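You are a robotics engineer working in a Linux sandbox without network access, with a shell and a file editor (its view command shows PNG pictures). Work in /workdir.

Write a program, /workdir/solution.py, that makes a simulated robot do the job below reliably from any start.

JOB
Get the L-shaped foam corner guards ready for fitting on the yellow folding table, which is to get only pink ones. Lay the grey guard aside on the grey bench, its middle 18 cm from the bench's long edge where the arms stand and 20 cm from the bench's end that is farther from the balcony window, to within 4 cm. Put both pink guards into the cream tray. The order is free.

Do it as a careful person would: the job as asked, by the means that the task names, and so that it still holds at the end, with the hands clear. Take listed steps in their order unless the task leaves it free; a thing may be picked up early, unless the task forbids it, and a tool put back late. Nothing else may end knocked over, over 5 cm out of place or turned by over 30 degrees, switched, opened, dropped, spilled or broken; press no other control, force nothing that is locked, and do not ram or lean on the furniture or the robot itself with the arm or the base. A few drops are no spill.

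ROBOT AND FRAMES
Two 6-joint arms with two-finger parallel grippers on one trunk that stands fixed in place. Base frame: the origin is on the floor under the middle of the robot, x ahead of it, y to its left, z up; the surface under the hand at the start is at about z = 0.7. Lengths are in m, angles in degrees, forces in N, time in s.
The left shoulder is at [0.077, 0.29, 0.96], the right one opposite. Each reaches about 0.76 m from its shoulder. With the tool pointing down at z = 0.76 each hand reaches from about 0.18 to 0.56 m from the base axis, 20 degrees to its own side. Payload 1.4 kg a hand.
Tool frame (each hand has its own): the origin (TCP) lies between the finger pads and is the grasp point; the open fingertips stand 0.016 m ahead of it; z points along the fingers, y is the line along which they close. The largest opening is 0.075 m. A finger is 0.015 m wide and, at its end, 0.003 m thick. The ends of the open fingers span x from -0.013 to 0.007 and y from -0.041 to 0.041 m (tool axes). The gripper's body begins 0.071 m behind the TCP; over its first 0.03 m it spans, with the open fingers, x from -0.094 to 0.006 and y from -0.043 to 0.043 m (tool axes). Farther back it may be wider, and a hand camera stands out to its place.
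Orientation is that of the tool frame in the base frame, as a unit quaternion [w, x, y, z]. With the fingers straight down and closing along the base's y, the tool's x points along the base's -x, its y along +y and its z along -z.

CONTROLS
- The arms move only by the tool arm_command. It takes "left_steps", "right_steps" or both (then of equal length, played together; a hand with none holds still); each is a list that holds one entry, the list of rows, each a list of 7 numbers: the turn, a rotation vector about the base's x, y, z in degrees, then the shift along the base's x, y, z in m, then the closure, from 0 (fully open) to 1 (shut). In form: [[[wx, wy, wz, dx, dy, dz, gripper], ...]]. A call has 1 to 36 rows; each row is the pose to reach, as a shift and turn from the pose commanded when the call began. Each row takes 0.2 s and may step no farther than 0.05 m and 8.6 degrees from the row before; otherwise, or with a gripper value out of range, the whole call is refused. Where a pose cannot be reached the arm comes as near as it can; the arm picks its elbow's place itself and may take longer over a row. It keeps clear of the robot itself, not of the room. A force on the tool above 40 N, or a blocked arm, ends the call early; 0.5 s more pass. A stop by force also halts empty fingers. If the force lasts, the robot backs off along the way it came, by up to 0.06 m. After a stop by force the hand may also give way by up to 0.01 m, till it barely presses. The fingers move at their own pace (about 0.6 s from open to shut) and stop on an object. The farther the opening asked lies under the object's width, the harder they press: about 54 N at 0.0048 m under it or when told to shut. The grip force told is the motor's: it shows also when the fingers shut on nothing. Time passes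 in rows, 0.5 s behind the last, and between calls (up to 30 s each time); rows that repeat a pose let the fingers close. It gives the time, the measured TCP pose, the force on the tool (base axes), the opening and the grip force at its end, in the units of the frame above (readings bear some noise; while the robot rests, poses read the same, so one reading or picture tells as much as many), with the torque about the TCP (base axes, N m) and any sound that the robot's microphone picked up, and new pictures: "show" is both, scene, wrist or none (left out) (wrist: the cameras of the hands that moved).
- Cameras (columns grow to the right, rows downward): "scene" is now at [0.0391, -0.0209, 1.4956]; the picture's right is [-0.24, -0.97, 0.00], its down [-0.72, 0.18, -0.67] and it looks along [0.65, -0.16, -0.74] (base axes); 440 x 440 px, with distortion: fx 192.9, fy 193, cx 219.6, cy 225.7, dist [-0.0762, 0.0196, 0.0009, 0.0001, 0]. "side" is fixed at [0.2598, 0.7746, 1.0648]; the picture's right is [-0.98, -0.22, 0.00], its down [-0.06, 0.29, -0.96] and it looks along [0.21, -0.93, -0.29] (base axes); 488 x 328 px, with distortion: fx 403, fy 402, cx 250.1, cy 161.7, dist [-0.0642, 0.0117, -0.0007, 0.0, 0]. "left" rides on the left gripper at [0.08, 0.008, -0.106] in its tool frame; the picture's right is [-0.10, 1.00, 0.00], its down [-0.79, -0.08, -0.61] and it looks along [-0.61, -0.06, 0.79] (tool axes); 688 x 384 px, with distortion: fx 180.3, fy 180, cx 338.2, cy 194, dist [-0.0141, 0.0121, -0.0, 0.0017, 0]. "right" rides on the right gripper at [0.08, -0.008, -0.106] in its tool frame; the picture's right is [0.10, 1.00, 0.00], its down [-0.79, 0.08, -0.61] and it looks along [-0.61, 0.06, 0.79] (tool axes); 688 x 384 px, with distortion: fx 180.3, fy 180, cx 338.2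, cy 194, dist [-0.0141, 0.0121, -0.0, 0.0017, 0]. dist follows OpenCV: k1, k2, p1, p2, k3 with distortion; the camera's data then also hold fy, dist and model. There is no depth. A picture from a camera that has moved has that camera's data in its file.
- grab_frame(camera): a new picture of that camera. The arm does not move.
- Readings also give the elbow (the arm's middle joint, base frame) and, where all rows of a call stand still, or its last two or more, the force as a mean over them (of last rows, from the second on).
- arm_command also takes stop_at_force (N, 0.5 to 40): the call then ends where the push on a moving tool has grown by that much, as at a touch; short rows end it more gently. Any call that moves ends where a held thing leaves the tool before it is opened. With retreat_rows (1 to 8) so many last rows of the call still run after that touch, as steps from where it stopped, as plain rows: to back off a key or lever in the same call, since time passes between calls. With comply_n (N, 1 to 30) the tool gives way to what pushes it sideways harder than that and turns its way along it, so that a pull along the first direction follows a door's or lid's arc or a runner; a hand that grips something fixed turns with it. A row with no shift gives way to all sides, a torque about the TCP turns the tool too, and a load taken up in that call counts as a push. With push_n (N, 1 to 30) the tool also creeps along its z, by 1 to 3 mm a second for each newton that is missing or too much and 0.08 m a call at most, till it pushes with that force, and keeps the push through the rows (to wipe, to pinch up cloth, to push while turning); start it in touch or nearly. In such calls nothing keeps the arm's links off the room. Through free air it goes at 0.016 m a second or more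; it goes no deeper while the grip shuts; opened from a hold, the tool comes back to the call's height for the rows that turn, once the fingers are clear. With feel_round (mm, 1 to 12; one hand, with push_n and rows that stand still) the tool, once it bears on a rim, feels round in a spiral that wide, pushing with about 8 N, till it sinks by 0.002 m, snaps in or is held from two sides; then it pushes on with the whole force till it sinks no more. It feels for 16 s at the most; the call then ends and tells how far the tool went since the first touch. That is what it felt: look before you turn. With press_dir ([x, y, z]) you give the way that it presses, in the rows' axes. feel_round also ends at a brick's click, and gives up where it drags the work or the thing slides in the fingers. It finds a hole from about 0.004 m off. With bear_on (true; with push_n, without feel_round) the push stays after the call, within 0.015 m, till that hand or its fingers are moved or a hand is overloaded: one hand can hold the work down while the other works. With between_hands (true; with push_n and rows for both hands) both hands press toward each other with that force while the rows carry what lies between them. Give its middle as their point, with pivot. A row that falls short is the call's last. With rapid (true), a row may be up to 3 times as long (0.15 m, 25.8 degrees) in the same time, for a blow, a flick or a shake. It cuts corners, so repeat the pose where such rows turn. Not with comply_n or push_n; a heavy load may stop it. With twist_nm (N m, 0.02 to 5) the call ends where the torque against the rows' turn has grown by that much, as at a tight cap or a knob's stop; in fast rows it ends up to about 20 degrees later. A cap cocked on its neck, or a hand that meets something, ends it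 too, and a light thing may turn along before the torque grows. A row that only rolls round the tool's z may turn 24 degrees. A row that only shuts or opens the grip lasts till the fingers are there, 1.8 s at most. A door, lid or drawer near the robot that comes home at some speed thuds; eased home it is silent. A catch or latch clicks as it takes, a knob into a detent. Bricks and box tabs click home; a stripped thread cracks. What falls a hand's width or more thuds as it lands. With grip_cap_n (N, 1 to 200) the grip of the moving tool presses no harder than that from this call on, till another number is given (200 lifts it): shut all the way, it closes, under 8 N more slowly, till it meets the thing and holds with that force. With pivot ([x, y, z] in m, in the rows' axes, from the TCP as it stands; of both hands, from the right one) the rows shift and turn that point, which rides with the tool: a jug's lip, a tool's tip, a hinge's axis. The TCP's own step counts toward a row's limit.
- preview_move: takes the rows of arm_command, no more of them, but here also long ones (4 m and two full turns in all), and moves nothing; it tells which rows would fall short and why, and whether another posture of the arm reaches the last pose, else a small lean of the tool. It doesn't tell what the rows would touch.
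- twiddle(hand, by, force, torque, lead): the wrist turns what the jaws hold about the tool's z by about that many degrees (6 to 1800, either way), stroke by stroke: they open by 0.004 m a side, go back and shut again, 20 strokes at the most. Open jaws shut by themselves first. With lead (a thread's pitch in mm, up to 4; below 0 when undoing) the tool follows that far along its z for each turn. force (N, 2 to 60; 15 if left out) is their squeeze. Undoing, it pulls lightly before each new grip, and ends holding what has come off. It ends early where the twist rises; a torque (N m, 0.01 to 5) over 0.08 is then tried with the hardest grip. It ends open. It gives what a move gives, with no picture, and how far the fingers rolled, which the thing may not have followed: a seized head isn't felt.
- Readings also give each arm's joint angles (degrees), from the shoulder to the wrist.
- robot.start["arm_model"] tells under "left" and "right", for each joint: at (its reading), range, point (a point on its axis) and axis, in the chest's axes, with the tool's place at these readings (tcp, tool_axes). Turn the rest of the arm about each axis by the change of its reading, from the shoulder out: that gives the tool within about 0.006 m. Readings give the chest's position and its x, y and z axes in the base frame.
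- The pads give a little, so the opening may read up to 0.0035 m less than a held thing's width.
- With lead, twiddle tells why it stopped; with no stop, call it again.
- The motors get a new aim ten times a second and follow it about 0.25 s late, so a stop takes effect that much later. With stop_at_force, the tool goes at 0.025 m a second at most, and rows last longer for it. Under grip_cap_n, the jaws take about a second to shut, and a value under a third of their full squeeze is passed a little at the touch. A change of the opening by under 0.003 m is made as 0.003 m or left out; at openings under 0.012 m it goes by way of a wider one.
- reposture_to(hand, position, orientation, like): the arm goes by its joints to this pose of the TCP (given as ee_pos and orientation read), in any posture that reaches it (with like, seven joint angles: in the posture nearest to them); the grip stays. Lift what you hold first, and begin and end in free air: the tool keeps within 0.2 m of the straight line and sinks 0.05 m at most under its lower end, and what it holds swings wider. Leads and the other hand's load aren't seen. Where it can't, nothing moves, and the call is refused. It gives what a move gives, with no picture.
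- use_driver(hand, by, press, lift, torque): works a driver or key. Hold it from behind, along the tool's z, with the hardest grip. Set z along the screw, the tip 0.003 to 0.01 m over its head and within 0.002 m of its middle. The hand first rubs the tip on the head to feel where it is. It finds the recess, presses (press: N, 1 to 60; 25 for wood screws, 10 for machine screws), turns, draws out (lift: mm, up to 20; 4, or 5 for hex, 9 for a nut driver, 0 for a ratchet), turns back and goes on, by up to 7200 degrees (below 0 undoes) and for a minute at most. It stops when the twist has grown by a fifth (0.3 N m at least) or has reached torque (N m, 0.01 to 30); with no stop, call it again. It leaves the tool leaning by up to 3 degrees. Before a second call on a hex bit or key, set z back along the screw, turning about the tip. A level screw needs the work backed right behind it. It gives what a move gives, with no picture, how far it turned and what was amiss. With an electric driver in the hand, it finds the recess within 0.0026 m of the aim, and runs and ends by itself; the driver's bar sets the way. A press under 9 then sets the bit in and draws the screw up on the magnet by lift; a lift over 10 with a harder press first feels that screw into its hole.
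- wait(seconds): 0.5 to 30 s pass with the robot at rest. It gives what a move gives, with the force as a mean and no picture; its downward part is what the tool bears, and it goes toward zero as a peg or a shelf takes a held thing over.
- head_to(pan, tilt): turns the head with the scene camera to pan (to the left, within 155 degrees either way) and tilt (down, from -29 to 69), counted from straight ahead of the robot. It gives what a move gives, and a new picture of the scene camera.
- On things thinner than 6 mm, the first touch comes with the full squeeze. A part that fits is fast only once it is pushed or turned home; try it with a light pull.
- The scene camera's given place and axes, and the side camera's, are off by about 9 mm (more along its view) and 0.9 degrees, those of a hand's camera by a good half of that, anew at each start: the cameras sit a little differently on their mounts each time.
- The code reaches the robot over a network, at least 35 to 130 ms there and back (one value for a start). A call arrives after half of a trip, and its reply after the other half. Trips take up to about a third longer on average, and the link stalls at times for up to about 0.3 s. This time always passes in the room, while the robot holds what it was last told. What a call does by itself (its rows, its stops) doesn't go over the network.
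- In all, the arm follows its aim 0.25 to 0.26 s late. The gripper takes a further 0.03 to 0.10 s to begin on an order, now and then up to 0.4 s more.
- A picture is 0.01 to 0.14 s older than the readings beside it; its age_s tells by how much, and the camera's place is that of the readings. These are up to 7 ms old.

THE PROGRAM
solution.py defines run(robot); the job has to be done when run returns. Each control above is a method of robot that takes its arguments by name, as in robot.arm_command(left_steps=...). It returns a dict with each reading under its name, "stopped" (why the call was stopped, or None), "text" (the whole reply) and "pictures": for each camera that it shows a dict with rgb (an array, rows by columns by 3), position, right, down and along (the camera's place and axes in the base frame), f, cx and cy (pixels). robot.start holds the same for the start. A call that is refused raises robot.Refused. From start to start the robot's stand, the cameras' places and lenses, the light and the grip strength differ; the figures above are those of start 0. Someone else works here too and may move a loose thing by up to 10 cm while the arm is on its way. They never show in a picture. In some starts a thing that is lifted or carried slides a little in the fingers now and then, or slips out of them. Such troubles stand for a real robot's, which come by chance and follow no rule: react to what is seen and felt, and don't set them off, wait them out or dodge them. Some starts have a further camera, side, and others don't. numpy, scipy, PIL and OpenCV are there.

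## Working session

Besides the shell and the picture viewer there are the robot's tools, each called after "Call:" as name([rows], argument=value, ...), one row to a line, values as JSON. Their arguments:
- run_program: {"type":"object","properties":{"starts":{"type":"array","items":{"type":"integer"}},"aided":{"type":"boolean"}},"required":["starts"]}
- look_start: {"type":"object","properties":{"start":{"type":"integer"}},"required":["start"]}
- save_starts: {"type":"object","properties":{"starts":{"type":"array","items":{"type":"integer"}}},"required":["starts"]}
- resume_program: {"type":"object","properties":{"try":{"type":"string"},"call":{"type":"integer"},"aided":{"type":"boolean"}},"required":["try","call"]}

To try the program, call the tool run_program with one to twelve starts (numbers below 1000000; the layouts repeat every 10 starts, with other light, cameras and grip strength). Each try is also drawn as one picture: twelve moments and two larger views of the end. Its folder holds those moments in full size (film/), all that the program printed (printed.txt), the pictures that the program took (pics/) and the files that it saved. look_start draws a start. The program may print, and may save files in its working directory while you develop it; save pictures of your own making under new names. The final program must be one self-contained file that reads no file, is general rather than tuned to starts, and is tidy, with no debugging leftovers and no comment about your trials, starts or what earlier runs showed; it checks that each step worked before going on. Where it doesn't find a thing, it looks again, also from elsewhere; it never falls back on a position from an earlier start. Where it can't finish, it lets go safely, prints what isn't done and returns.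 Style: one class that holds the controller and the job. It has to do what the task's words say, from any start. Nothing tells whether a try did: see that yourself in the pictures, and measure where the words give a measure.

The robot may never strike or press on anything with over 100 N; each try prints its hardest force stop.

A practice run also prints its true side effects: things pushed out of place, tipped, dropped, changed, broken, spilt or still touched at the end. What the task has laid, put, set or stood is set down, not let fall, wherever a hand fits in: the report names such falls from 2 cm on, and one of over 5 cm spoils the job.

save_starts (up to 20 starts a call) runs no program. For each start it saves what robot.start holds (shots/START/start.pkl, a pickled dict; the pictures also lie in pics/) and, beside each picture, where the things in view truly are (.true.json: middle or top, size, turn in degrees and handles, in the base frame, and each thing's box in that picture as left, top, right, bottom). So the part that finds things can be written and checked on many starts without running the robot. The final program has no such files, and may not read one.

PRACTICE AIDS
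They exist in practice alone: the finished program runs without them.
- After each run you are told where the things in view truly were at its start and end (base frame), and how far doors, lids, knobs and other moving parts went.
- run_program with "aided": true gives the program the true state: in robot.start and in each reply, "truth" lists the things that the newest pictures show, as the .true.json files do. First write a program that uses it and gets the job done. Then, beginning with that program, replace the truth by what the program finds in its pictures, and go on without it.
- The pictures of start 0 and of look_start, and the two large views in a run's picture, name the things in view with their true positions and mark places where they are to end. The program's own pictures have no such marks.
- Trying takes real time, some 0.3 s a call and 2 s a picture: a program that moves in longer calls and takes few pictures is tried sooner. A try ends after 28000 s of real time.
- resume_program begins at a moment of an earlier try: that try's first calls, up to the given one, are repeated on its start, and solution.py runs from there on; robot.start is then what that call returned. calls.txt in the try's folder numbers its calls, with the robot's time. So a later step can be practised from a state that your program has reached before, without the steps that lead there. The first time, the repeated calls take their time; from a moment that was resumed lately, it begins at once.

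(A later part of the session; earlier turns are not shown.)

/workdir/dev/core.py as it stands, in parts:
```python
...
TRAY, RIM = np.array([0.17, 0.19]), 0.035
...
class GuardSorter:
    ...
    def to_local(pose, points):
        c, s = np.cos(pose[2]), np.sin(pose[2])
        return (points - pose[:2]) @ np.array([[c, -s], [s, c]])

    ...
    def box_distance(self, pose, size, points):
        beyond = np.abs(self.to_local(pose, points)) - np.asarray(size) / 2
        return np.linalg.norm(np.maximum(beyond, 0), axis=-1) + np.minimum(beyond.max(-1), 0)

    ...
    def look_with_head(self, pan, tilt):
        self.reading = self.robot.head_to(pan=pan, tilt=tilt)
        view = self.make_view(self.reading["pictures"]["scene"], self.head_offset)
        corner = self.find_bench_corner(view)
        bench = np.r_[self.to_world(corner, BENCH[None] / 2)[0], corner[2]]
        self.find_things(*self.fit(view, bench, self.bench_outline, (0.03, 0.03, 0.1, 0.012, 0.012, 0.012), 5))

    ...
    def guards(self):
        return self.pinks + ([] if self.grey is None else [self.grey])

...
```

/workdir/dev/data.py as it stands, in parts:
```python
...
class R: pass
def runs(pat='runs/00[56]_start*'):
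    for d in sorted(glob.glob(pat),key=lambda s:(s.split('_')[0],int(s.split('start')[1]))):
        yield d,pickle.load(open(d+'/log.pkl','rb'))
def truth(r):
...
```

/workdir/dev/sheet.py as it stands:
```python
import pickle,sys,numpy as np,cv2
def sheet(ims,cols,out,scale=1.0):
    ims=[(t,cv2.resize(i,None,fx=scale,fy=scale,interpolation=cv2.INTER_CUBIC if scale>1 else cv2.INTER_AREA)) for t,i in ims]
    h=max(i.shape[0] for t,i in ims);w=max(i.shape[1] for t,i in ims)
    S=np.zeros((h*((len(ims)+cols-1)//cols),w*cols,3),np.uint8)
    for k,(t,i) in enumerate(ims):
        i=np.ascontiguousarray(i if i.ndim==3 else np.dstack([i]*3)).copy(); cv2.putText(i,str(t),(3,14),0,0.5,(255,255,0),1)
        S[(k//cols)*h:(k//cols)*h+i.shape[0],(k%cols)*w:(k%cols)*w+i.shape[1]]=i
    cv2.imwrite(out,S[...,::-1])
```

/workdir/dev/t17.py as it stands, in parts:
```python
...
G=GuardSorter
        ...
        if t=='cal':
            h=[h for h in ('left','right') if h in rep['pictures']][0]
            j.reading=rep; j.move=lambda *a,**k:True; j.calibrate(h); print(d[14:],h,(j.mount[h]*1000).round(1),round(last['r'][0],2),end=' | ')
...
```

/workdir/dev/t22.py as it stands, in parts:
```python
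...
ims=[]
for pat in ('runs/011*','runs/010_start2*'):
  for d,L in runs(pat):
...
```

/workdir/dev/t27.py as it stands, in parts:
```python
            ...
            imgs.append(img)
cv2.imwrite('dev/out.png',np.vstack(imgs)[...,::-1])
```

View /workdir/runs/013_start5/film.png

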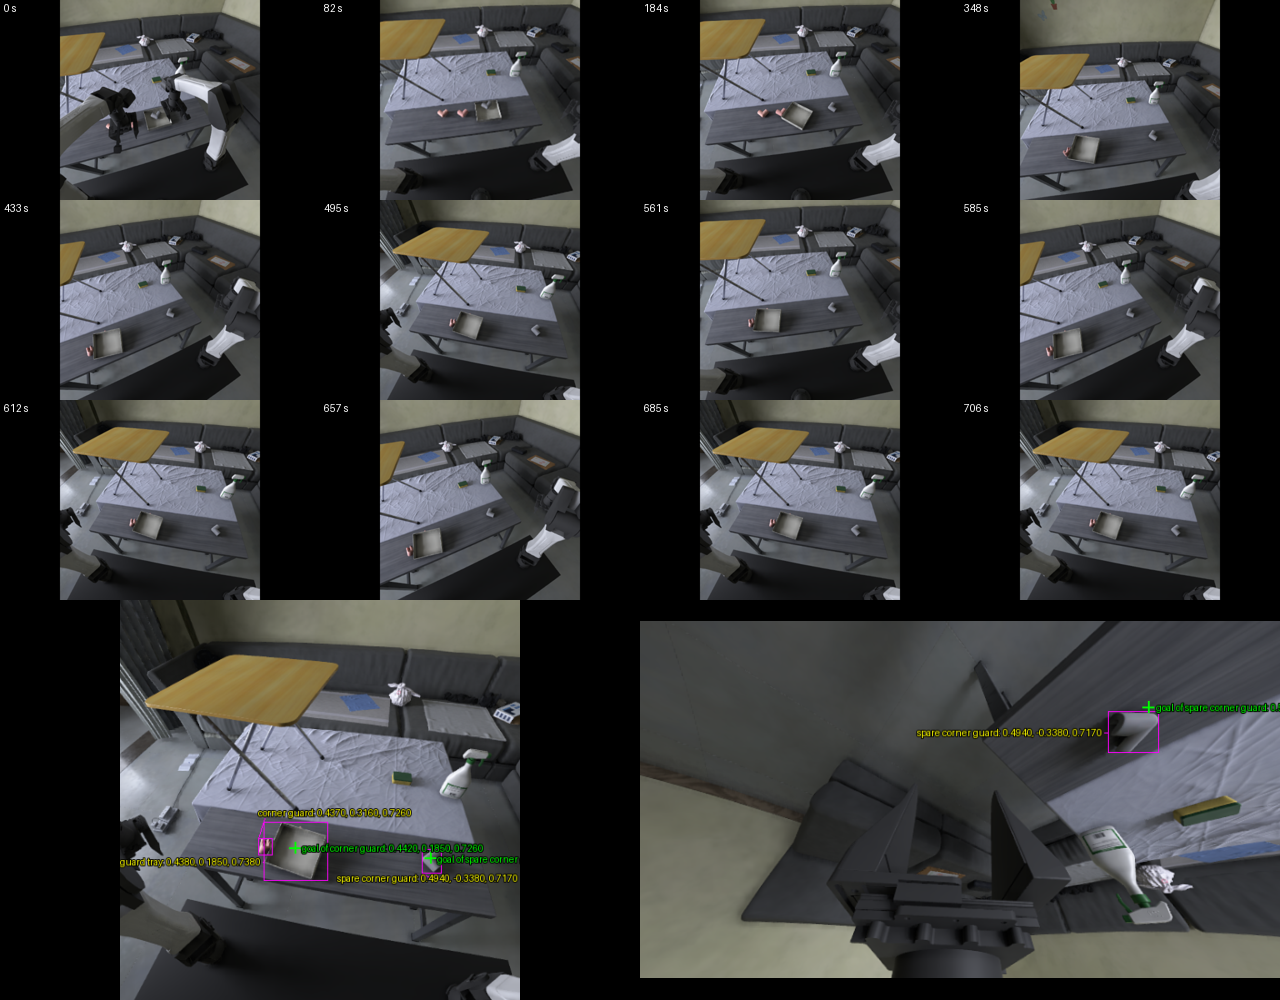

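```bash
cd /workdir && grep -v "> scan\|> spot" runs/013_start5/debug.txt | cut -c1-190 | head -230
```

```text
  1    3.0 park/survey           left   [0.2163 0.5489 0.9507] [-1.3, -3.2, -1.5] 0.075 0.0 
  2    5.7 park/survey           right  [ 0.2177 -0.5485  0.9495] [-0.3, 1.1, -1.3] 0.075 0.3 
  3    6.9 head_to {'pan': -8, 'tilt': 55}
      truth spare corner guard [0.512, -0.13, 0.719] 0.0 90
      truth corner guard [0.492, 0.07, 0.717] 0.0 90
      truth guard tray [0.49, -0.13, 0.717] 0.0 0
      truth corner guard [0.512, 0.23, 0.717] 0.0 90
      PROBE head finds withheld
  4    9.1 head_to {'pan': -25, 'tilt': 50}
      truth spare corner guard [0.512, -0.13, 0.719] 0.0 90
      truth corner guard [0.492, 0.07, 0.717] 0.0 90
      truth guard tray [0.49, -0.13, 0.717] 0.0 0
      truth corner guard [0.512, 0.23, 0.717] 0.0 90
      PROBE head finds withheld
  5   11.2 head_to {'pan': 10, 'tilt': 50}
      truth spare corner guard [0.512, -0.13, 0.719] 0.0 90
      truth corner guard [0.492, 0.07, 0.717] 0.0 90
      truth guard tray [0.49, -0.13, 0.717] 0.0 0
      truth corner guard [0.512, 0.23, 0.717] 0.0 90
      PROBE head finds withheld
  6   13.1 head_to {'pan': -8, 'tilt': 42}
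      truth spare corner guard [0.512, -0.13, 0.719] 0.0 90
      truth corner guard [0.492, 0.07, 0.717] 0.0 90
      truth guard tray [0.49, -0.13, 0.717] 0.0 0
      truth corner guard [0.512, 0.23, 0.717] 0.0 90
      PROBE head finds withheld
  7   15.1 head_to {'pan': -8, 'tilt': 66}
      truth spare corner guard [0.512, -0.13, 0.719] 0.0 90
      truth corner guard [0.492, 0.07, 0.717] 0.0 90
      truth guard tray [0.49, -0.13, 0.717] 0.0 0
      truth corner guard [0.512, 0.23, 0.717] 0.0 90
      PROBE head finds withheld
  8   18.7 look_with_hand/survey right  [ 0.4168 -0.1491  0.8985] [-2.9, -1.6, -0.3] 0.075 0.0 
  9   22.6 park/look_with_hand   right  [ 0.2187 -0.548   0.9481] [-1.9, 3.5, -2.8] 0.075 0.1 
      > survey bench [0.4590 0.0513 -0.2] tray [0.4855 -0.1308 0.5] grey [0.5051 -0.1209 -2.5] pinks ([0.4880 -0.0177 2.7], [0.4948 0.0788 -1.0]) offset [0. 0. 0.]
      > next_move (grey, [0.5051 -0.1209 -2.5], (right, -1, 0, 25), [0.4928 -0.3538 -0.2])
 10   28.0 calibrate/transfer    right  [ 0.4069 -0.101   0.9003] [-3.9, -2.3, -0.7] 0.0661 0.0 
      > calibrate [6.9 0.2 1.2]
 11   30.9 hover/transfer        right  [ 0.4661 -0.1605  0.8441] [-4.6, -2.7, -0.7] 0.0661 0.1 
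 12   32.2 hover/transfer        right  [ 0.4929 -0.1522  0.8047] [-4.7, -1.7, 1.0] 0.0661 0.0 
      > sight_guard guess [0.5051 -0.1209 -2.5] -> ([0.5227 -0.1221 -5.0], 0.006)
 13   34.4 close_in/transfer     right  [ 0.5347 -0.1463  0.7676] [-10.2, -4.1, 1.2] 0.0661 0.1 
      > sight_guard guess [0.5227 -0.1221 -5.0] -> ([0.5208 -0.1202 -5.5], 0.003)
 14   36.4 pick/transfer         right  [ 0.531  -0.1464  0.7278] [0.4, 0.1, 1.5] 0.0661 0.1 
 15   40.5 set_gap/pick          right  [ 0.5303 -0.1471  0.7254] [-3.3, -1.2, 2.3] 0.0266 4.0 
 16   42.7 carry/transfer        right  [ 0.5251 -0.149   0.7818] [1.8, 1.4, 0.1] 0.0073 0.0 stopped in row 4 (right hand): the held thing left the tool; the commanded pose is now the measur
     TEXT ['stopped in row 4 (right hand): the held thing left the tool; the commanded pose is now the measured one']
 17   44.3 set_gap/let_go        right  [ 0.5242 -0.1494  0.7813] [-0.6, 0.3, -0.4] 0.0462 0.1 
      > transfer slipped True
 18   45.4 park/survey           right  [ 0.519  -0.151   0.7888] [-1.3, 0.3, -2.9] 0.0462 0.1 
 19   48.8 park/survey           right  [ 0.2172 -0.5479  0.9487] [-0.2, 2.7, 0.1] 0.0462 0.0 
 20   50.0 head_to {'pan': -8, 'tilt': 55}
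      truth spare corner guard [0.539, -0.133, 0.719] 2.0 90
      truth corner guard [0.492, 0.07, 0.717] 0.0 90
      truth guard tray [0.49, -0.13, 0.717] 0.0 0
      truth corner guard [0.512, 0.23, 0.717] 0.0 90
      PROBE guard estimates shifted
      > survey bench [0.4763 0.0494 -0.2] tray [0.5031 -0.1328 0.2] grey [0.5226 -0.0767 0.6] pinks ([0.4726 0.1253 -0.3], [0.4994 0.2900 2.3]) offset [18. -1.  0.]
      > next_move (grey, [0.5226 -0.0767 0.6], (right, -1, 0, 25), [0.5102 -0.3557 -0.2])
 21   56.4 hover/transfer        right  [ 0.4876 -0.1216  0.8452] [-5.7, -4.2, -0.9] 0.0661 0.0 
 22   57.6 hover/transfer        right  [ 0.5135 -0.1095  0.8061] [-5.3, -3.2, 1.0] 0.0661 0.0 
      > sight_guard guess [0.5226 -0.0767 0.6] -> ([0.5472 -0.1198 -4.1], 0.004)
 23   65.2 hover/lay_flat        right  [ 0.4654 -0.1109  0.8361] [1.6, 0.9, -0.9] 0.0661 0.1 
 24   66.4 hover/lay_flat        right  [ 0.4923 -0.0984  0.8035] [-4.3, -2.3, 0.9] 0.0661 0.1 
 25   67.7 lay_flat/transfer     right  [ 0.5156 -0.09    0.8145] [-5.3, -2.4, 0.4] 0.0661 0.1 
 26   69.1 pick/lay_flat         right  [ 0.5158 -0.0894  0.7767] [-0.2, 0.1, 1.8] 0.0661 0.0 
 27   70.2 pick/lay_flat         right  [ 0.5121 -0.0909  0.7719] [0.6, 0.2, 2.3] 0.0661 0.1 
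 28   75.4 set_gap/pick          right  [ 0.5118 -0.0909  0.7706] [-2.2, 0.3, 0.9] 0.0 10.3 
 29   77.0 set_gap/let_go        right  [ 0.5118 -0.091   0.7706] [-1.3, -0.8, 0.6] 0.0661 0.1 
      > transfer slipped True
 30   78.3 park/survey           right  [ 0.5059 -0.0934  0.7885] [-0.1, -0.1, -3.1] 0.0661 0.1 
 31   81.9 park/survey           right  [ 0.2202 -0.5499  0.9495] [-2.1, 3.7, -1.6] 0.0661 0.0 
 32   83.0 head_to {'pan': -8, 'tilt': 55}
      truth spare corner guard [0.539, -0.133, 0.719] 2.0 90
      truth corner guard [0.492, 0.07, 0.717] 0.0 90
      truth guard tray [0.49, -0.13, 0.717] 0.0 0
      truth corner guard [0.512, 0.23, 0.717] 0.0 90
      > survey bench [0.4760 0.0509 -0.2] tray [0.5023 -0.1323 0.3] grey [0.5578 -0.1327 20.3] pinks ([0.5074 0.0691 6.1], [0.5287 0.2299 0.7]) offset [18. -1.  0.]
      > next_move (grey, [0.5578 -0.1327 20.3], (right, 1, 0, 25), [0.5098 -0.3542 14.8])
 33   90.7 hover/transfer        right  [ 0.5138 -0.1252  0.8464] [-4.9, -2.6, 0.6] 0.0661 0.0 
 34   91.9 hover/transfer        right  [ 0.5403 -0.1151  0.8072] [-6.8, -2.2, 0.6] 0.0661 0.1 
      > sight_guard guess [0.5578 -0.1327 20.3] -> ([0.5397 -0.1285 1.1], 0.007)
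 35   94.0 close_in/transfer     right  [ 0.5504 -0.1013  0.7668] [-2.8, -1.3, 0.8] 0.0661 0.0 
      > sight_guard guess [0.5397 -0.1285 1.1] -> ([0.5357 -0.1254 0.7], 0.007)
 36   96.0 pick/transfer         right  [ 0.5535 -0.0976  0.7342] [1.0, -0.2, 2.5] 0.0661 0.3 
 37   97.0 pick/transfer         right  [ 0.5506 -0.0992  0.7253] [6.0, 1.3, 1.0] 0.0661 0.9 
 38  102.5 set_gap/pick          right  [ 0.5469 -0.0991  0.7252] [4.7, 1.3, 1.0] 0.0017 13.3 
 39  104.1 set_gap/let_go        right  [ 0.5464 -0.0999  0.7252] [-2.1, -1.3, 1.7] 0.0664 0.0 
      > transfer slipped True
 40  106.0 park/survey           right  [ 0.5331 -0.1046  0.7896] [0.7, -0.5, -2.1] 0.0664 0.1 
 41  110.2 park/survey           right  [ 0.2215 -0.5495  0.9499] [-0.5, 2.2, -1.2] 0.0664 0.2 
 42  111.3 head_to {'pan': -8, 'tilt': 55}
      truth spare corner guard [0.466, -0.096, 0.719] -82.0 90
      truth corner guard [0.501, 0.081, 0.717] 5.0 90
      truth guard tray [0.453, -0.048, 0.717] -40.0 0
      truth corner guard [0.512, 0.23, 0.717] 0.0 90
      PROBE tray estimate shifted
      > survey bench [0.4582 0.0545 -0.2] tray [0.4277 -0.0958 -40.3] grey [0.4638 -0.0957 275.0] pinks ([0.4977 0.0867 6.8], [0.5113 0.2346 2.5]) offset [-0.  3.  0.]
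      > next_move (grey, [0.4638 -0.0957 275.0], (right, 1, 0, 25), [0.4921 -0.3506 269.8])
 43  117.8 hover/transfer        right  [ 0.4427 -0.1243  0.8444] [-3.8, -2.1, 0.2] 0.0664 0.0 
 44  119.0 hover/transfer        right  [ 0.4675 -0.1123  0.8048] [-4.5, -3.3, -0.1] 0.0664 0.0 
      > sight_guard guess [0.4638 -0.0957 275.0] -> ([0.4710 -0.0856 275.9], 0.005)
 45  121.2 close_in/transfer     right  [ 0.5021 -0.0943  0.7668] [-7.7, -4.9, 0.3] 0.0664 0.1 
      > sight_guard guess [0.4710 -0.0856 275.9] -> ([0.4684 -0.0843 275.7], 0.004)
 46  123.3 pick/transfer         right  [ 0.5086 -0.088   0.7495] [2.0, 1.7, 8.0] 0.0664 0.2 
 47  124.5 pick/transfer         right  [ 0.5073 -0.0885  0.7477] [1.8, 3.9, 16.6] 0.0664 0.4 
 48  125.8 set_gap/let_go        right  [ 0.5073 -0.0885  0.7476] [0.8, 4.2, 16.1] 0.0664 0.6 
      > transfer slipped True
 49  127.8 park/survey           right  [ 0.4766 -0.0989  0.7915] [-1.2, -0.5, -2.0] 0.0664 0.0 
 50  131.3 park/survey           right  [ 0.2211 -0.5501  0.9483] [-1.8, 3.0, -1.0] 0.0664 0.0 
 51  132.5 head_to {'pan': -8, 'tilt': 55}
      truth spare corner guard [0.47, -0.097, 0.719] -82.0 90
      truth corner guard [0.501, 0.081, 0.717] 5.0 90
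      truth guard tray [0.46, -0.045, 0.717] -39.0 0
      truth corner guard [0.512, 0.23, 0.717] 0.0 90
      > survey bench [0.4654 0.0646 -0.2] tray [0.4608 -0.0336 -39.2] grey [0.4742 -0.0852 274.2] pinks ([0.5071 0.1009 5.8], [0.5178 0.2437 3.0]) offset [ 7. 13.  0.]
      > next_move (grey, [0.4742 -0.0852 274.2], (right, -1, 1, 25), [0.4992 -0.3405 269.8])
 52  139.4 hover/transfer        right  [ 0.4029 -0.1224  0.8421] [-3.9, -2.9, 0.4] 0.0664 0.1 
 53  140.7 hover/transfer        right  [ 0.4292 -0.1095  0.8038] [-2.7, -1.7, 1.4] 0.0664 0.0 
      > sight_guard guess [0.4742 -0.0852 274.2] -> ([0.4691 -0.0890 276.2], 0.001)
 54  142.8 close_in/transfer     right  [ 0.4454 -0.1017  0.7618] [-4.1, -0.9, 1.0] 0.0664 0.1 
      > sight_guard guess [0.4691 -0.0890 276.2] -> ([0.4709 -0.0869 275.4], 0.006)
 55  144.9 pick/transfer         right  [ 0.4488 -0.0996  0.73  ] [-4.0, -2.8, 2.5] 0.0664 0.1 
 56  149.0 set_gap/pick          right  [ 0.4506 -0.0989  0.7296] [-0.6, -1.4, 1.5] 0.028 7.1 
 57  150.4 carry/transfer        right  [ 0.4429 -0.1035  0.785 ] [0.6, 0.7, -2.4] 0.0277 5.1 
 58  153.5 carry/transfer        right  [ 0.4689 -0.354   0.7945] [-4.3, 1.3, 0.8] 0.0252 5.8 
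 59  154.7 set_down/transfer     right  [ 0.4742 -0.3538  0.7714] [-1.4, 0.0, 1.6] 0.0252 5.2 
 60  156.1 set_down/transfer     right  [ 0.4718 -0.3529  0.7282] [0.1, -1.0, 2.8] 0.0252 5.1 
 61  157.6 set_gap/let_go        right  [ 0.4708 -0.3524  0.728 ] [-2.0, -0.6, 1.8] 0.0462 0.1 
      > transfer slipped False
 62  159.2 park/survey           right  [ 0.4639 -0.3506  0.7945] [-0.2, 0.2, -3.1] 0.0462 0.1 
 63  163.5 park/survey           right  [ 0.2215 -0.5494  0.9495] [0.1, 2.5, -0.8] 0.0462 0.0 
 64  164.6 head_to {'pan': -8, 'tilt': 55}
      truth spare corner guard [0.494, -0.338, 0.717] 267.0 90
      truth corner guard [0.501, 0.082, 0.717] 7.0 90
      truth guard tray [0.462, -0.043, 0.717] -38.0 0
      truth corner guard [0.512, 0.23, 0.717] 0.0 90
      > survey bench [0.4607 0.0601 -0.1] tray [0.4587 -0.0347 -38.4] grey [0.4902 -0.3324 267.4] pinks ([0.5094 0.0965 9.0], [0.5112 0.2342 -9.8]) offset [2. 9. 0.]
      > next_move (pink, [0.5094 0.0965 9.0], (left, 1, 0, 25), [0.4041 -0.0552 6.6])
 65  174.2 calibrate/transfer    left   [0.4055 0.1028 0.9015] [-1.0, 2.1, 0.0] 0.0661 0.0 
      > calibrate [-0.1 -1.2  6. ]
 66  177.3 hover/transfer        left   [0.4652 0.1401 0.846 ] [-4.2, 3.1, -1.1] 0.0661 0.1 
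 67  178.5 hover/transfer        left   [0.4917 0.1296 0.8072] [-5.2, 2.1, 0.9] 0.0661 0.1 
      > sight_guard guess [0.5094 0.0965 9.0] -> None
      > transfer slipped False
 68  182.6 park/survey           left   [0.2164 0.5498 0.9517] [-3.4, -5.2, -4.1] 0.0661 0.1 
 69  183.8 head_to {'pan': -8, 'tilt': 55}
      truth spare corner guard [0.494, -0.338, 0.717] 267.0 90
      truth corner guard [0.501, 0.082, 0.717] 7.0 90
      truth guard tray [0.462, -0.043, 0.717] -38.0 0
      truth corner guard [0.512, 0.23, 0.717] 0.0 90
      > survey bench [0.4605 0.0605 -0.2] tray [0.4583 -0.0343 -38.5] grey [0.4899 -0.3324 266.5] pinks ([0.5039 0.0997 9.8], [0.5091 0.2338 -8.0]) offset [2. 9. 0.]
      > next_move (pink, [0.5039 0.0997 9.8], (left, 1, 0, 25), [0.4037 -0.0547 6.5])
 70  193.3 hover/transfer        left   [0.4566 0.1446 0.8457] [-4.0, 3.0, 0.1] 0.0661 0.1 
 71  194.5 hover/transfer        left   [0.4846 0.1328 0.8073] [-4.8, 2.7, 0.9] 0.0661 0.0 
      > sight_guard guess [0.5039 0.0997 9.8] -> None
 72  203.4 hover/lay_flat        left   [0.4716 0.0845 0.8362] [0.3, 0.7, -1.6] 0.0661 0.0 
 73  204.6 hover/lay_flat        left   [0.498  0.0707 0.8052] [-6.0, 2.5, -0.1] 0.0661 0.0 
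 74  206.1 lay_flat/transfer     left   [0.5222 0.0566 0.7798] [-6.3, 3.7, 0.3] 0.0661 0.1 
 75  207.5 pick/lay_flat         left   [0.5232 0.057  0.7444] [0.9, -0.1, 1.1] 0.0661 0.1 
 76  208.5 pick/lay_flat         left   [0.5198 0.058  0.7388] [1.4, 0.2, 1.0] 0.0661 0.0 
 77  214.6 set_gap/pick          left   [0.5203 0.0573 0.7392] [-2.4, 0.5, 1.7] 0.0104 6.0 
 78  216.1 carry/lay_flat        left   [0.5112 0.0617 0.7941] [-4.9, 3.1, -2.3] 0.0109 7.4 
 79  218.1 carry/lay_flat        left   [0.4351 0.1659 0.7993] [3.5, -2.1, -2.9] 0.0109 7.1 
 80  219.4 set_down/lay_flat     left   [0.4411 0.1644 0.7774] [-2.9, 1.5, -0.1] 0.0106 7.2 
 81  221.4 set_down/lay_flat     left   [0.45   0.1624 0.7383] [-1.1, -0.2, 2.7] 0.0084 21.2 
 82  222.8 set_gap/let_go        left   [0.4502 0.161  0.7384] [0.4, 0.0, 2.0] 0.0465 0.0 
      > transfer slipped False
 83  224.4 park/survey           left   [0.4469 0.1621 0.7948] [0.3, 0.3, -2.3] 0.0465 0.1 
 84  227.9 park/survey           left   [0.217  0.5486 0.9507] [-2.3, -3.4, -1.8] 0.0465 0.1 
 85  229.0 head_to {'pan': -8, 'tilt': 55}
      truth spare corner guard [0.494, -0.338, 0.717] 267.0 90
      truth corner guard [0.436, 0.194, 0.726] 56.0 132
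      truth guard tray [0.443, 0.065, 0.717] -19.0 0
      truth corner guard [0.512, 0.23, 0.717] 0.0 90
      > survey bench [0.4601 0.0605 -0.2] tray [0.4390 0.0748 -18.7] grey [0.4891 -0.3316 266.9] pinks ([0.5074 0.2341 -2.7], [0.4478 0.2098 13.1]) offset [2. 9. 0.]
      > next_move (pink, [0.4478 0.2098 13.1], (left, -1, 0, 25), [0.4158 0.3007 -0.2])
 86  238.7 hover/transfer        left   [0.4113 0.2035 0.843 ] [-2.0, 0.8, 0.0] 0.0664 0.2 
 87  240.0 hover/transfer        left   [0.4393 0.1952 0.8053] [-3.7, 1.7, 1.5] 0.0664 0.0 
      > sight_guard guess [0.4478 0.2098 13.1] -> None
      > transfer slipped False
 88  248.9 park/survey           left   [0.2181 0.549  0.9499] [-1.5, -2.7, -2.5] 0.0664 0.1 
 89  250.1 head_to {'pan': -8, 'tilt': 55}
      truth spare corner guard [0.494, -0.338, 0.717] 267.0 90
      truth corner guard [0.436, 0.194, 0.726] 56.0 132
      truth guard tray [0.443, 0.065, 0.717] -19.0 0
      truth corner guard [0.512, 0.23, 0.717] 0.0 90
      > survey bench [0.4608 0.0605 -0.1] tray [0.4398 0.0739 -19.2] grey [0.4901 -0.3327 267.1] pinks ([0.5087 0.2328 -9.0], [0.4494 0.2110 17.5]) offset [2. 9. 0.]
      > next_move (pink, [0.4494 0.2110 17.5], (left, -1, 0, 30), [0.4154 -0.1194 -0.1])
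 90  259.4 hover/transfer        left   [0.4124 0.2054 0.8442] [-3.4, 0.7, 0.0] 0.0664 0.0 
 91  260.7 hover/transfer        left   [0.4425 0.1977 0.8057] [-3.6, 0.5, 1.0] 0.0664 0.0 
      > sight_guard guess [0.4494 0.2110 17.5] -> None
      > transfer slipped False
 92  269.3 park/survey           left   [0.218  0.548  0.9499] [-1.0, -2.1, -1.5] 0.0664 0.0 
 93  270.4 head_to {'pan': -8, 'tilt': 55}
      truth spare corner guard [0.494, -0.338, 0.717] 267.0 90
      truth corner guard [0.436, 0.194, 0.726] 56.0 132
      truth guard tray [0.443, 0.065, 0.717] -19.0 0
      truth corner guard [0.512, 0.23, 0.717] 0.0 90
      > survey bench [0.4606 0.0611 -0.2] tray [0.4393 0.0742 -18.5] grey [0.4899 -0.3326 267.2] pinks ([0.5071 0.2342 -0.9], [0.4508 0.2121 18.5]) offset [2. 9. 0.]
      > next_move (pink, [0.4508 0.2121 18.5], (left, 1, 0, 30), [0.4302 -0.0988 299.8])
 94  279.6 hover/transfer        left   [0.3998 0.2465 0.8432] [-4.0, 2.6, -0.3] 0.0664 0.1 
 95  280.8 hover/transfer        left   [0.4284 0.2418 0.8044] [-5.1, 1.5, 2.2] 0.0664 0.0 
      > sight_guard guess [0.4508 0.2121 18.5] -> None
 96  289.3 hover/lay_flat        left   [0.4087 0.1963 0.8367] [-0.8, -0.6, -2.8] 0.0664 0.0 
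 97  290.6 hover/lay_flat        left   [0.437  0.188  0.8028] [-3.5, 1.3, 1.4] 0.0664 0.1 
 98  292.0 lay_flat/transfer     left   [0.4634 0.1798 0.7811] [-2.7, 1.6, 1.9] 0.0664 0.0 
 99  293.4 pick/lay_flat         left   [0.4666 0.1782 0.7438] [0.3, -0.1, 1.7] 0.0664 0.1 
100  294.5 pick/lay_flat         left   [0.4604 0.1813 0.7389] [1.2, -0.7, 1.1] 0.0664 0.0 
101  300.5 set_gap/pick          left   [0.4615 0.18   0.7392] [0.5, -0.6, 0.2] 0.0104 6.9 
102  302.0 carry/lay_flat        left   [0.4534 0.1822 0.7982] [0.6, 1.0, -2.6] 0.0104 7.2 
103  304.0 carry/lay_flat        left   [0.4379 0.3058 0.8007] [3.6, -0.7, -3.2] 0.0104 7.5 
104  305.2 set_down/lay_flat     left   [0.4458 0.3056 0.7818] [-0.2, -0.8, 0.4] 0.0104 7.6 
105  306.9 set_down/lay_flat     left   [0.456  0.3029 0.745 ] [-0.8, -0.2, 6.2] 0.0104 6.5 
106  308.1 set_down/lay_flat     left   [0.4565 0.3025 0.7386] [1.2, 0.6, 6.2] 0.0104 5.7 
107  309.6 set_gap/let_go        left   [0.4496 0.3032 0.7324] [0.0, -0.2, 4.6] 0.0462 0.0 
      > transfer slipped False
108  311.4 park/survey           left   [0.4272 0.3031 0.7958] [3.1, -1.0, -3.2] 0.0462 0.0 
109  314.8 park/survey           left   [0.2183 0.5475 0.9508] [-1.5, -3.0, -1.5] 0.0462 0.1 
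110  315.9 head_to {'pan': -8, 'tilt': 55}
      truth spare corner guard [0.494, -0.338, 0.717] 267.0 90
      truth corner guard [0.439, 0.324, 0.727] 84.0 135
      truth guard tray [0.444, 0.198, 0.739] -16.0 15
      truth corner guard [0.524, 0.222, 0.717] 0.0 90
111  318.1 head_to {'pan': -25, 'tilt': 50}
      truth spare corner guard [0.494, -0.338, 0.717] 267.0 90
      truth corner guard [0.439, 0.324, 0.727] 84.0 135
      truth guard tray [0.444, 0.198, 0.739] -16.0 15
      truth corner guard [0.524, 0.222, 0.717] 0.0 90
112  320.0 head_to {'pan': 10, 'tilt': 50}
```

```bash
cd /workdir && grep -l "left the tool" runs/00[2-9]*/debug.txt runs/01[023]*/debug.txt runs/00[2-7]*/printed.txt 2>/dev/null; for f in $(grep -l "left the tool" runs/00[89]*/debug.txt runs/01[023]*/debug.txt); do echo "== $f"; grep -v "> scan\|> spot\|TEXT" $f | grep -B3 -A9 "left the tool" | cut -c1-170; done
cat > dev/t31.py <<'E'
from t17 import *
L=pickle.load(open('runs/013_start5/log.pkl','rb'))
ims=[]
for n in (13,35,67,71):
    p=L[n][1]['pictures']; k=[h for h in ('left','right') if h in p][0]; im=np.uint8((p[k]['rgb']*1.3).clip(0,255)).copy()
    cv2.putText(im,str(n),(10,30),0,1,(255,255,0),2); ims.append(im)
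cv2.imwrite('dev/out.png',np.vstack([np.hstack(ims[:2]),np.hstack(ims[2:])])[...,::-1])
E
python3 dev/t31.py
```

```text
runs/006_start6/debug.txt
runs/008_start0/debug.txt
runs/009_start6/debug.txt
runs/010_start19/debug.txt
runs/013_start5/debug.txt
== runs/008_start0/debug.txt
 38   86.0 pick/transfer         left   [0.5278 0.3049 0.7192] [4.9, 0.8, 1.4] 0.066 0.1 
 39   90.0 set_gap/pick          left   [0.5254 0.3044 0.7185] [-7.0, -0.3, 2.6] 0.0281 8.6 
 40   91.4 carry/transfer        left   [0.5252 0.3044 0.7808] [0.3, 0.7, -1.8] 0.0262 5.0 
 41   95.2 carry/transfer        left   [0.4266 0.1289 0.7848] [0.0, -0.5, 0.0] 0.0 0.0 stopped in row 10 (left hand): the held thing left the tool; the commanded pose is
 42   96.6 set_gap/let_go        left   [0.4267 0.1289 0.7848] [1.6, -1.2, -0.3] 0.0464 0.1 
      > transfer slipped True
 43   99.9 park/survey           left   [0.2199 0.5504 0.947 ] [-3.1, -4.6, -3.5] 0.0464 0.0 
 44  101.0 head_to {'pan': -8, 'tilt': 55}
      truth spare corner guard [0.497, -0.303, 0.717] -3.0 90
      truth corner guard [0.459, -0.03, 0.719] -52.0 90
      truth guard tray [0.49, -0.08, 0.717] 0.0 0
      truth corner guard [0.452, 0.116, 0.717] 11.0 90
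      > survey bench [0.4670 0.1014 -0.6] tray [0.4901 -0.0844 -0.6] grey [0.4972 -0.3071 -4.5] pinks ([0.4560 0.1139 11.6], [0.4614 -0.0347 310.8]) offset [-23.   5.   0
== runs/009_start6/debug.txt
 24   53.5 pick/transfer         left   [0.5047 0.0855 0.7273] [-0.3, 0.1, 2.0] 0.066 0.0 
 25   57.6 set_gap/pick          left   [0.5033 0.0864 0.7246] [-2.4, 1.4, 1.9] 0.0264 3.2 
 26   59.4 carry/transfer        left   [0.5016 0.0884 0.782 ] [-0.2, -0.3, -2.5] 0.024 4.7 
 27   62.8 carry/transfer        left   [ 0.4518 -0.066   0.7966] [-1.3, 1.4, 0.9] 0.0 0.2 stopped in row 8 (left hand): the held thing left the tool; the commanded pose 
 28   64.3 set_gap/let_go        left   [ 0.4517 -0.066   0.7967] [0.0, -0.2, -0.1] 0.0458 0.1 
      > transfer slipped True
 29   69.7 park/survey           left   [0.2202 0.5496 0.951 ] [-1.6, -3.1, -1.0] 0.0458 0.0 
 30   70.8 head_to {'pan': -8, 'tilt': 55}
      truth spare corner guard [0.494, -0.3, 0.717] 7.0 90
      truth corner guard [0.484, -0.045, 0.719] -51.0 90
      truth guard tray [0.492, -0.082, 0.717] 0.0 0
      truth corner guard [0.512, 0.28, 0.717] 0.0 90
      > survey bench [0.4664 0.0987 -0.1] tray [0.4922 -0.0898 -0.5] grey [0.4955 -0.3071 6.8] pinks ([0.5164 0.2739 0.2], [0.4882 -0.0554 310.6]) offset [ -3. -21.   0.]
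== runs/010_start19/debug.txt
 35   80.1 pick/transfer         left   [0.5278 0.2509 0.7259] [-1.5, 0.8, 2.1] 0.0665 0.1 
 36   81.1 pick/transfer         left   [0.521  0.2512 0.7182] [3.7, 0.2, 0.6] 0.0665 0.0 
 37   85.0 set_gap/pick          left   [0.5211 0.2506 0.7177] [-1.3, 0.8, 0.8] 0.028 3.7 
 38   87.3 carry/transfer        left   [0.5204 0.2518 0.7817] [1.5, -0.5, -0.9] 0.0152 0.0 stopped in row 4 (left hand): the held thing left the tool; the commanded pose
 39   88.3 carry/transfer        left   [0.5204 0.252  0.7829] [0.8, 0.2, -1.4] 0.0 30.1 
 40   89.8 set_gap/let_go        left   [0.5198 0.252  0.7823] [0.6, 0.5, -0.4] 0.0455 0.0 
      > transfer slipped True
 41   92.8 park/survey           left   [0.2188 0.5494 0.9503] [-1.5, -2.4, -1.4] 0.0455 0.0 
 42   93.9 head_to {'pan': -8, 'tilt': 55}
      truth spare corner guard [0.506, -0.339, 0.717] 2.0 90
      truth corner guard [0.46, -0.075, 0.719] -50.0 90
      truth guard tray [0.49, -0.13, 0.717] 0.0 0
      truth corner guard [0.541, 0.226, 0.717] -5.0 90
== runs/013_start5/debug.txt
      > sight_guard guess [0.5227 -0.1221 -5.0] -> ([0.5208 -0.1202 -5.5], 0.003)
 14   36.4 pick/transfer         right  [ 0.531  -0.1464  0.7278] [0.4, 0.1, 1.5] 0.0661 0.1 
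 15   40.5 set_gap/pick          right  [ 0.5303 -0.1471  0.7254] [-3.3, -1.2, 2.3] 0.0266 4.0 
 16   42.7 carry/transfer        right  [ 0.5251 -0.149   0.7818] [1.8, 1.4, 0.1] 0.0073 0.0 stopped in row 4 (right hand): the held thing left the tool; the commanded po
 17   44.3 set_gap/let_go        right  [ 0.5242 -0.1494  0.7813] [-0.6, 0.3, -0.4] 0.0462 0.1 
      > transfer slipped True
 18   45.4 park/survey           right  [ 0.519  -0.151   0.7888] [-1.3, 0.3, -2.9] 0.0462 0.1 
 19   48.8 park/survey           right  [ 0.2172 -0.5479  0.9487] [-0.2, 2.7, 0.1] 0.0462 0.0 
 20   50.0 head_to {'pan': -8, 'tilt': 55}
      truth spare corner guard [0.539, -0.133, 0.719] 2.0 90
      truth corner guard [0.492, 0.07, 0.717] 0.0 90
      truth guard tray [0.49, -0.13, 0.717] 0.0 0
      truth corner guard [0.512, 0.23, 0.717] 0.0 90
```

View /workdir/dev/out.png

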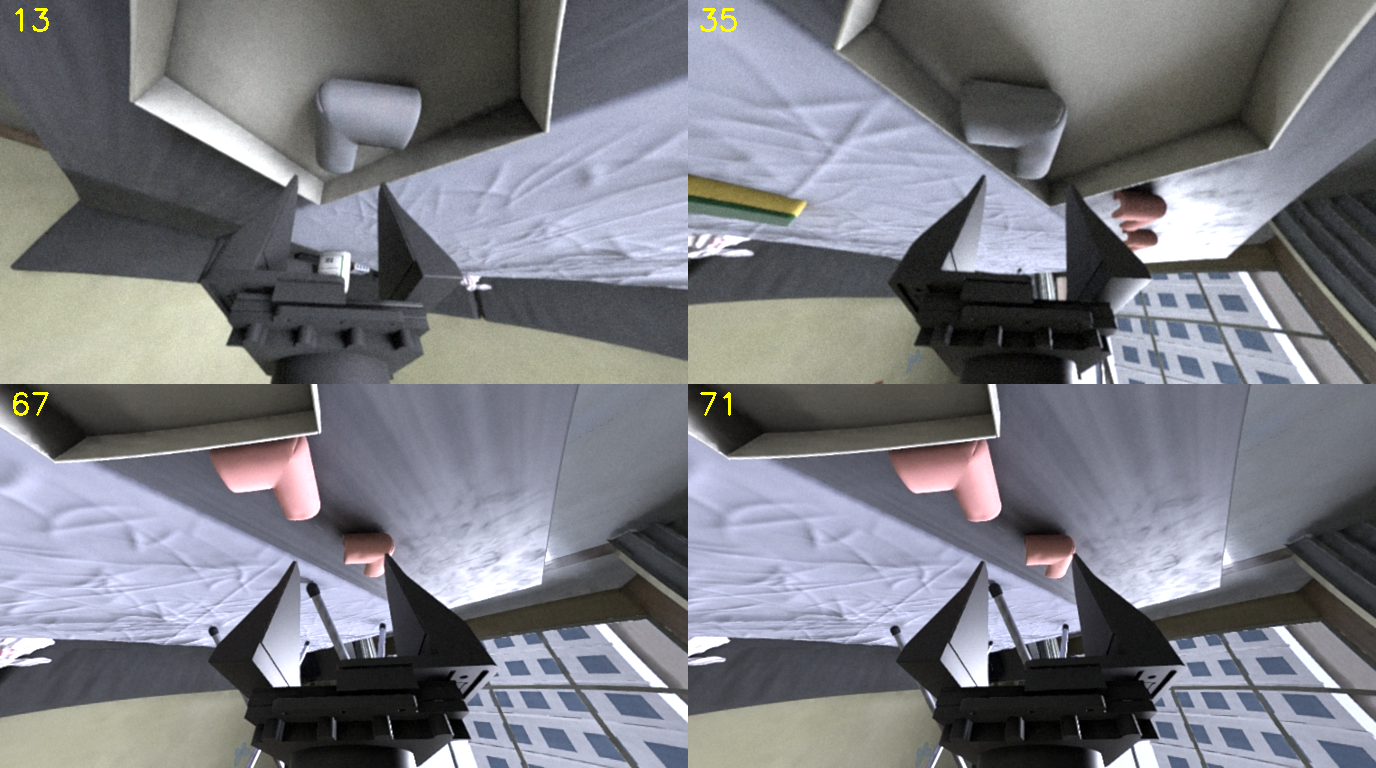

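```bash
cd /workdir && sed -n '/^ 67 /,/^ 72 /p' runs/013_start5/debug.txt | grep "scan\|sight" | cut -c1-120; cat > dev/t32.py <<'E'
from t17 import *
ims=[]
for pat in ('runs/011*','runs/013_start5'):
  for d,L in runs(pat):
    r=R(); r.start=L[0][1]; j=G(r); prev=None
    for i,(tag,rep,_) in enumerate(L):
        if i==0 or 'scene' not in rep.get('pictures',{}) or 'truth' not in rep: continue
        s=[(t['name'][:5],tuple(t['centre']),round(t['yaw']+90),t['tilt']) for t in rep['truth'] if 'corner guard' in t['name'] and 'yaw' in t and abs(t['tilt']-90)>8]
        if not s or s==prev or (i>110 and '013' in d): continue
        prev=s
        r.head_to=lambda **k: rep
        j.bench=j.tray=j.grey=None; j.pinks=[]; j.look_with_head(0,0); T=truth(rep)
        for nm,c,yaw,tilt in s:
            tl=j.to_local(T['tray'],np.array(c[:2]))
            g=min(j.guards(),key=lambda g:np.linalg.norm(j.to_local(j.tray,g[:2])-tl))
            print(d[5:],i,nm,'true local',tl,'z',c[2],'tilt',tilt,'wall',round(1000*j.box_distance(T['tray'],TRAY,np.array(c[:2]))),'| head',j.to_local(j.tray,g[:2]),'wall',round(1000*j.box_distance(j.tray,TRAY,g[:2])),len(j.guards()))
        nxt=next((x for _,x,_ in L[i+1:] if any(h in x.get('pictures',{}) for h in ('left','right'))),None)
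        if nxt:
            p=nxt['pictures']; k=[h for h in ('left','right') if h in p][0]; im=np.uint8((p[k]['rgb']*1.3).clip(0,255))[:260,150:540].copy()
            cv2.putText(im,f'{d[5:]}@{i}',(5,20),0,0.6,(255,255,0),2); ims.append(im)
while len(ims)%3: ims.append(ims[0]*0)
cv2.imwrite('dev/out.png',np.vstack([np.hstack(ims[k:k+3]) for k in range(0,len(ims),3)])[...,::-1])
E
python3 dev/t32.py
```

```text
      > scan (0.443, [0.5184 0.0882 9.6], rise -3.6)
      > scan (0.378, [0.5074 0.0841 8.2], rise 10.4)
      > sight_guard guess [0.5094 0.0965 9.0] -> None
      > scan (0.422, [0.5208 0.0897 9.0], rise -9.2)
      > scan (0.402, [0.5110 0.0861 8.5], rise 3.7)
      > sight_guard guess [0.5039 0.0997 9.8] -> None
      > scan (0.488, [0.5132 0.0843 5.9], rise 1.3)
      > scan (0.408, [0.5123 0.0817 0.7], rise 5.6)
      > scan (0.345, [0.5145 0.0838 12.0], rise -4.6)
      > scan (0.419, [0.5068 0.0808 358.7], rise -1.9)
      > scan (0.567, [0.5071 0.0837 366.9], rise -3.6)
      > scan (0.410, [0.5128 0.0818 9.3], rise -12.5)
011_start5 83 corne true local [-0.019  0.108] z 0.74 tilt 53 wall 13 | head [-0.015  0.099] wall 4 3
011_start8 57 corne true local [-0.003  0.096] z 0.737 tilt 41 wall 1 | head [-0.001  0.089] wall -6 3
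013_start5 85 corne true local [-0.049  0.12 ] z 0.726 tilt 132 wall 25 | head [-0.043  0.132] wall 37 3
013_start5 110 corne true local [-0.04  0.12] z 0.727 tilt 135 wall 25 | head [0.142 0.032] wall 57 2
```

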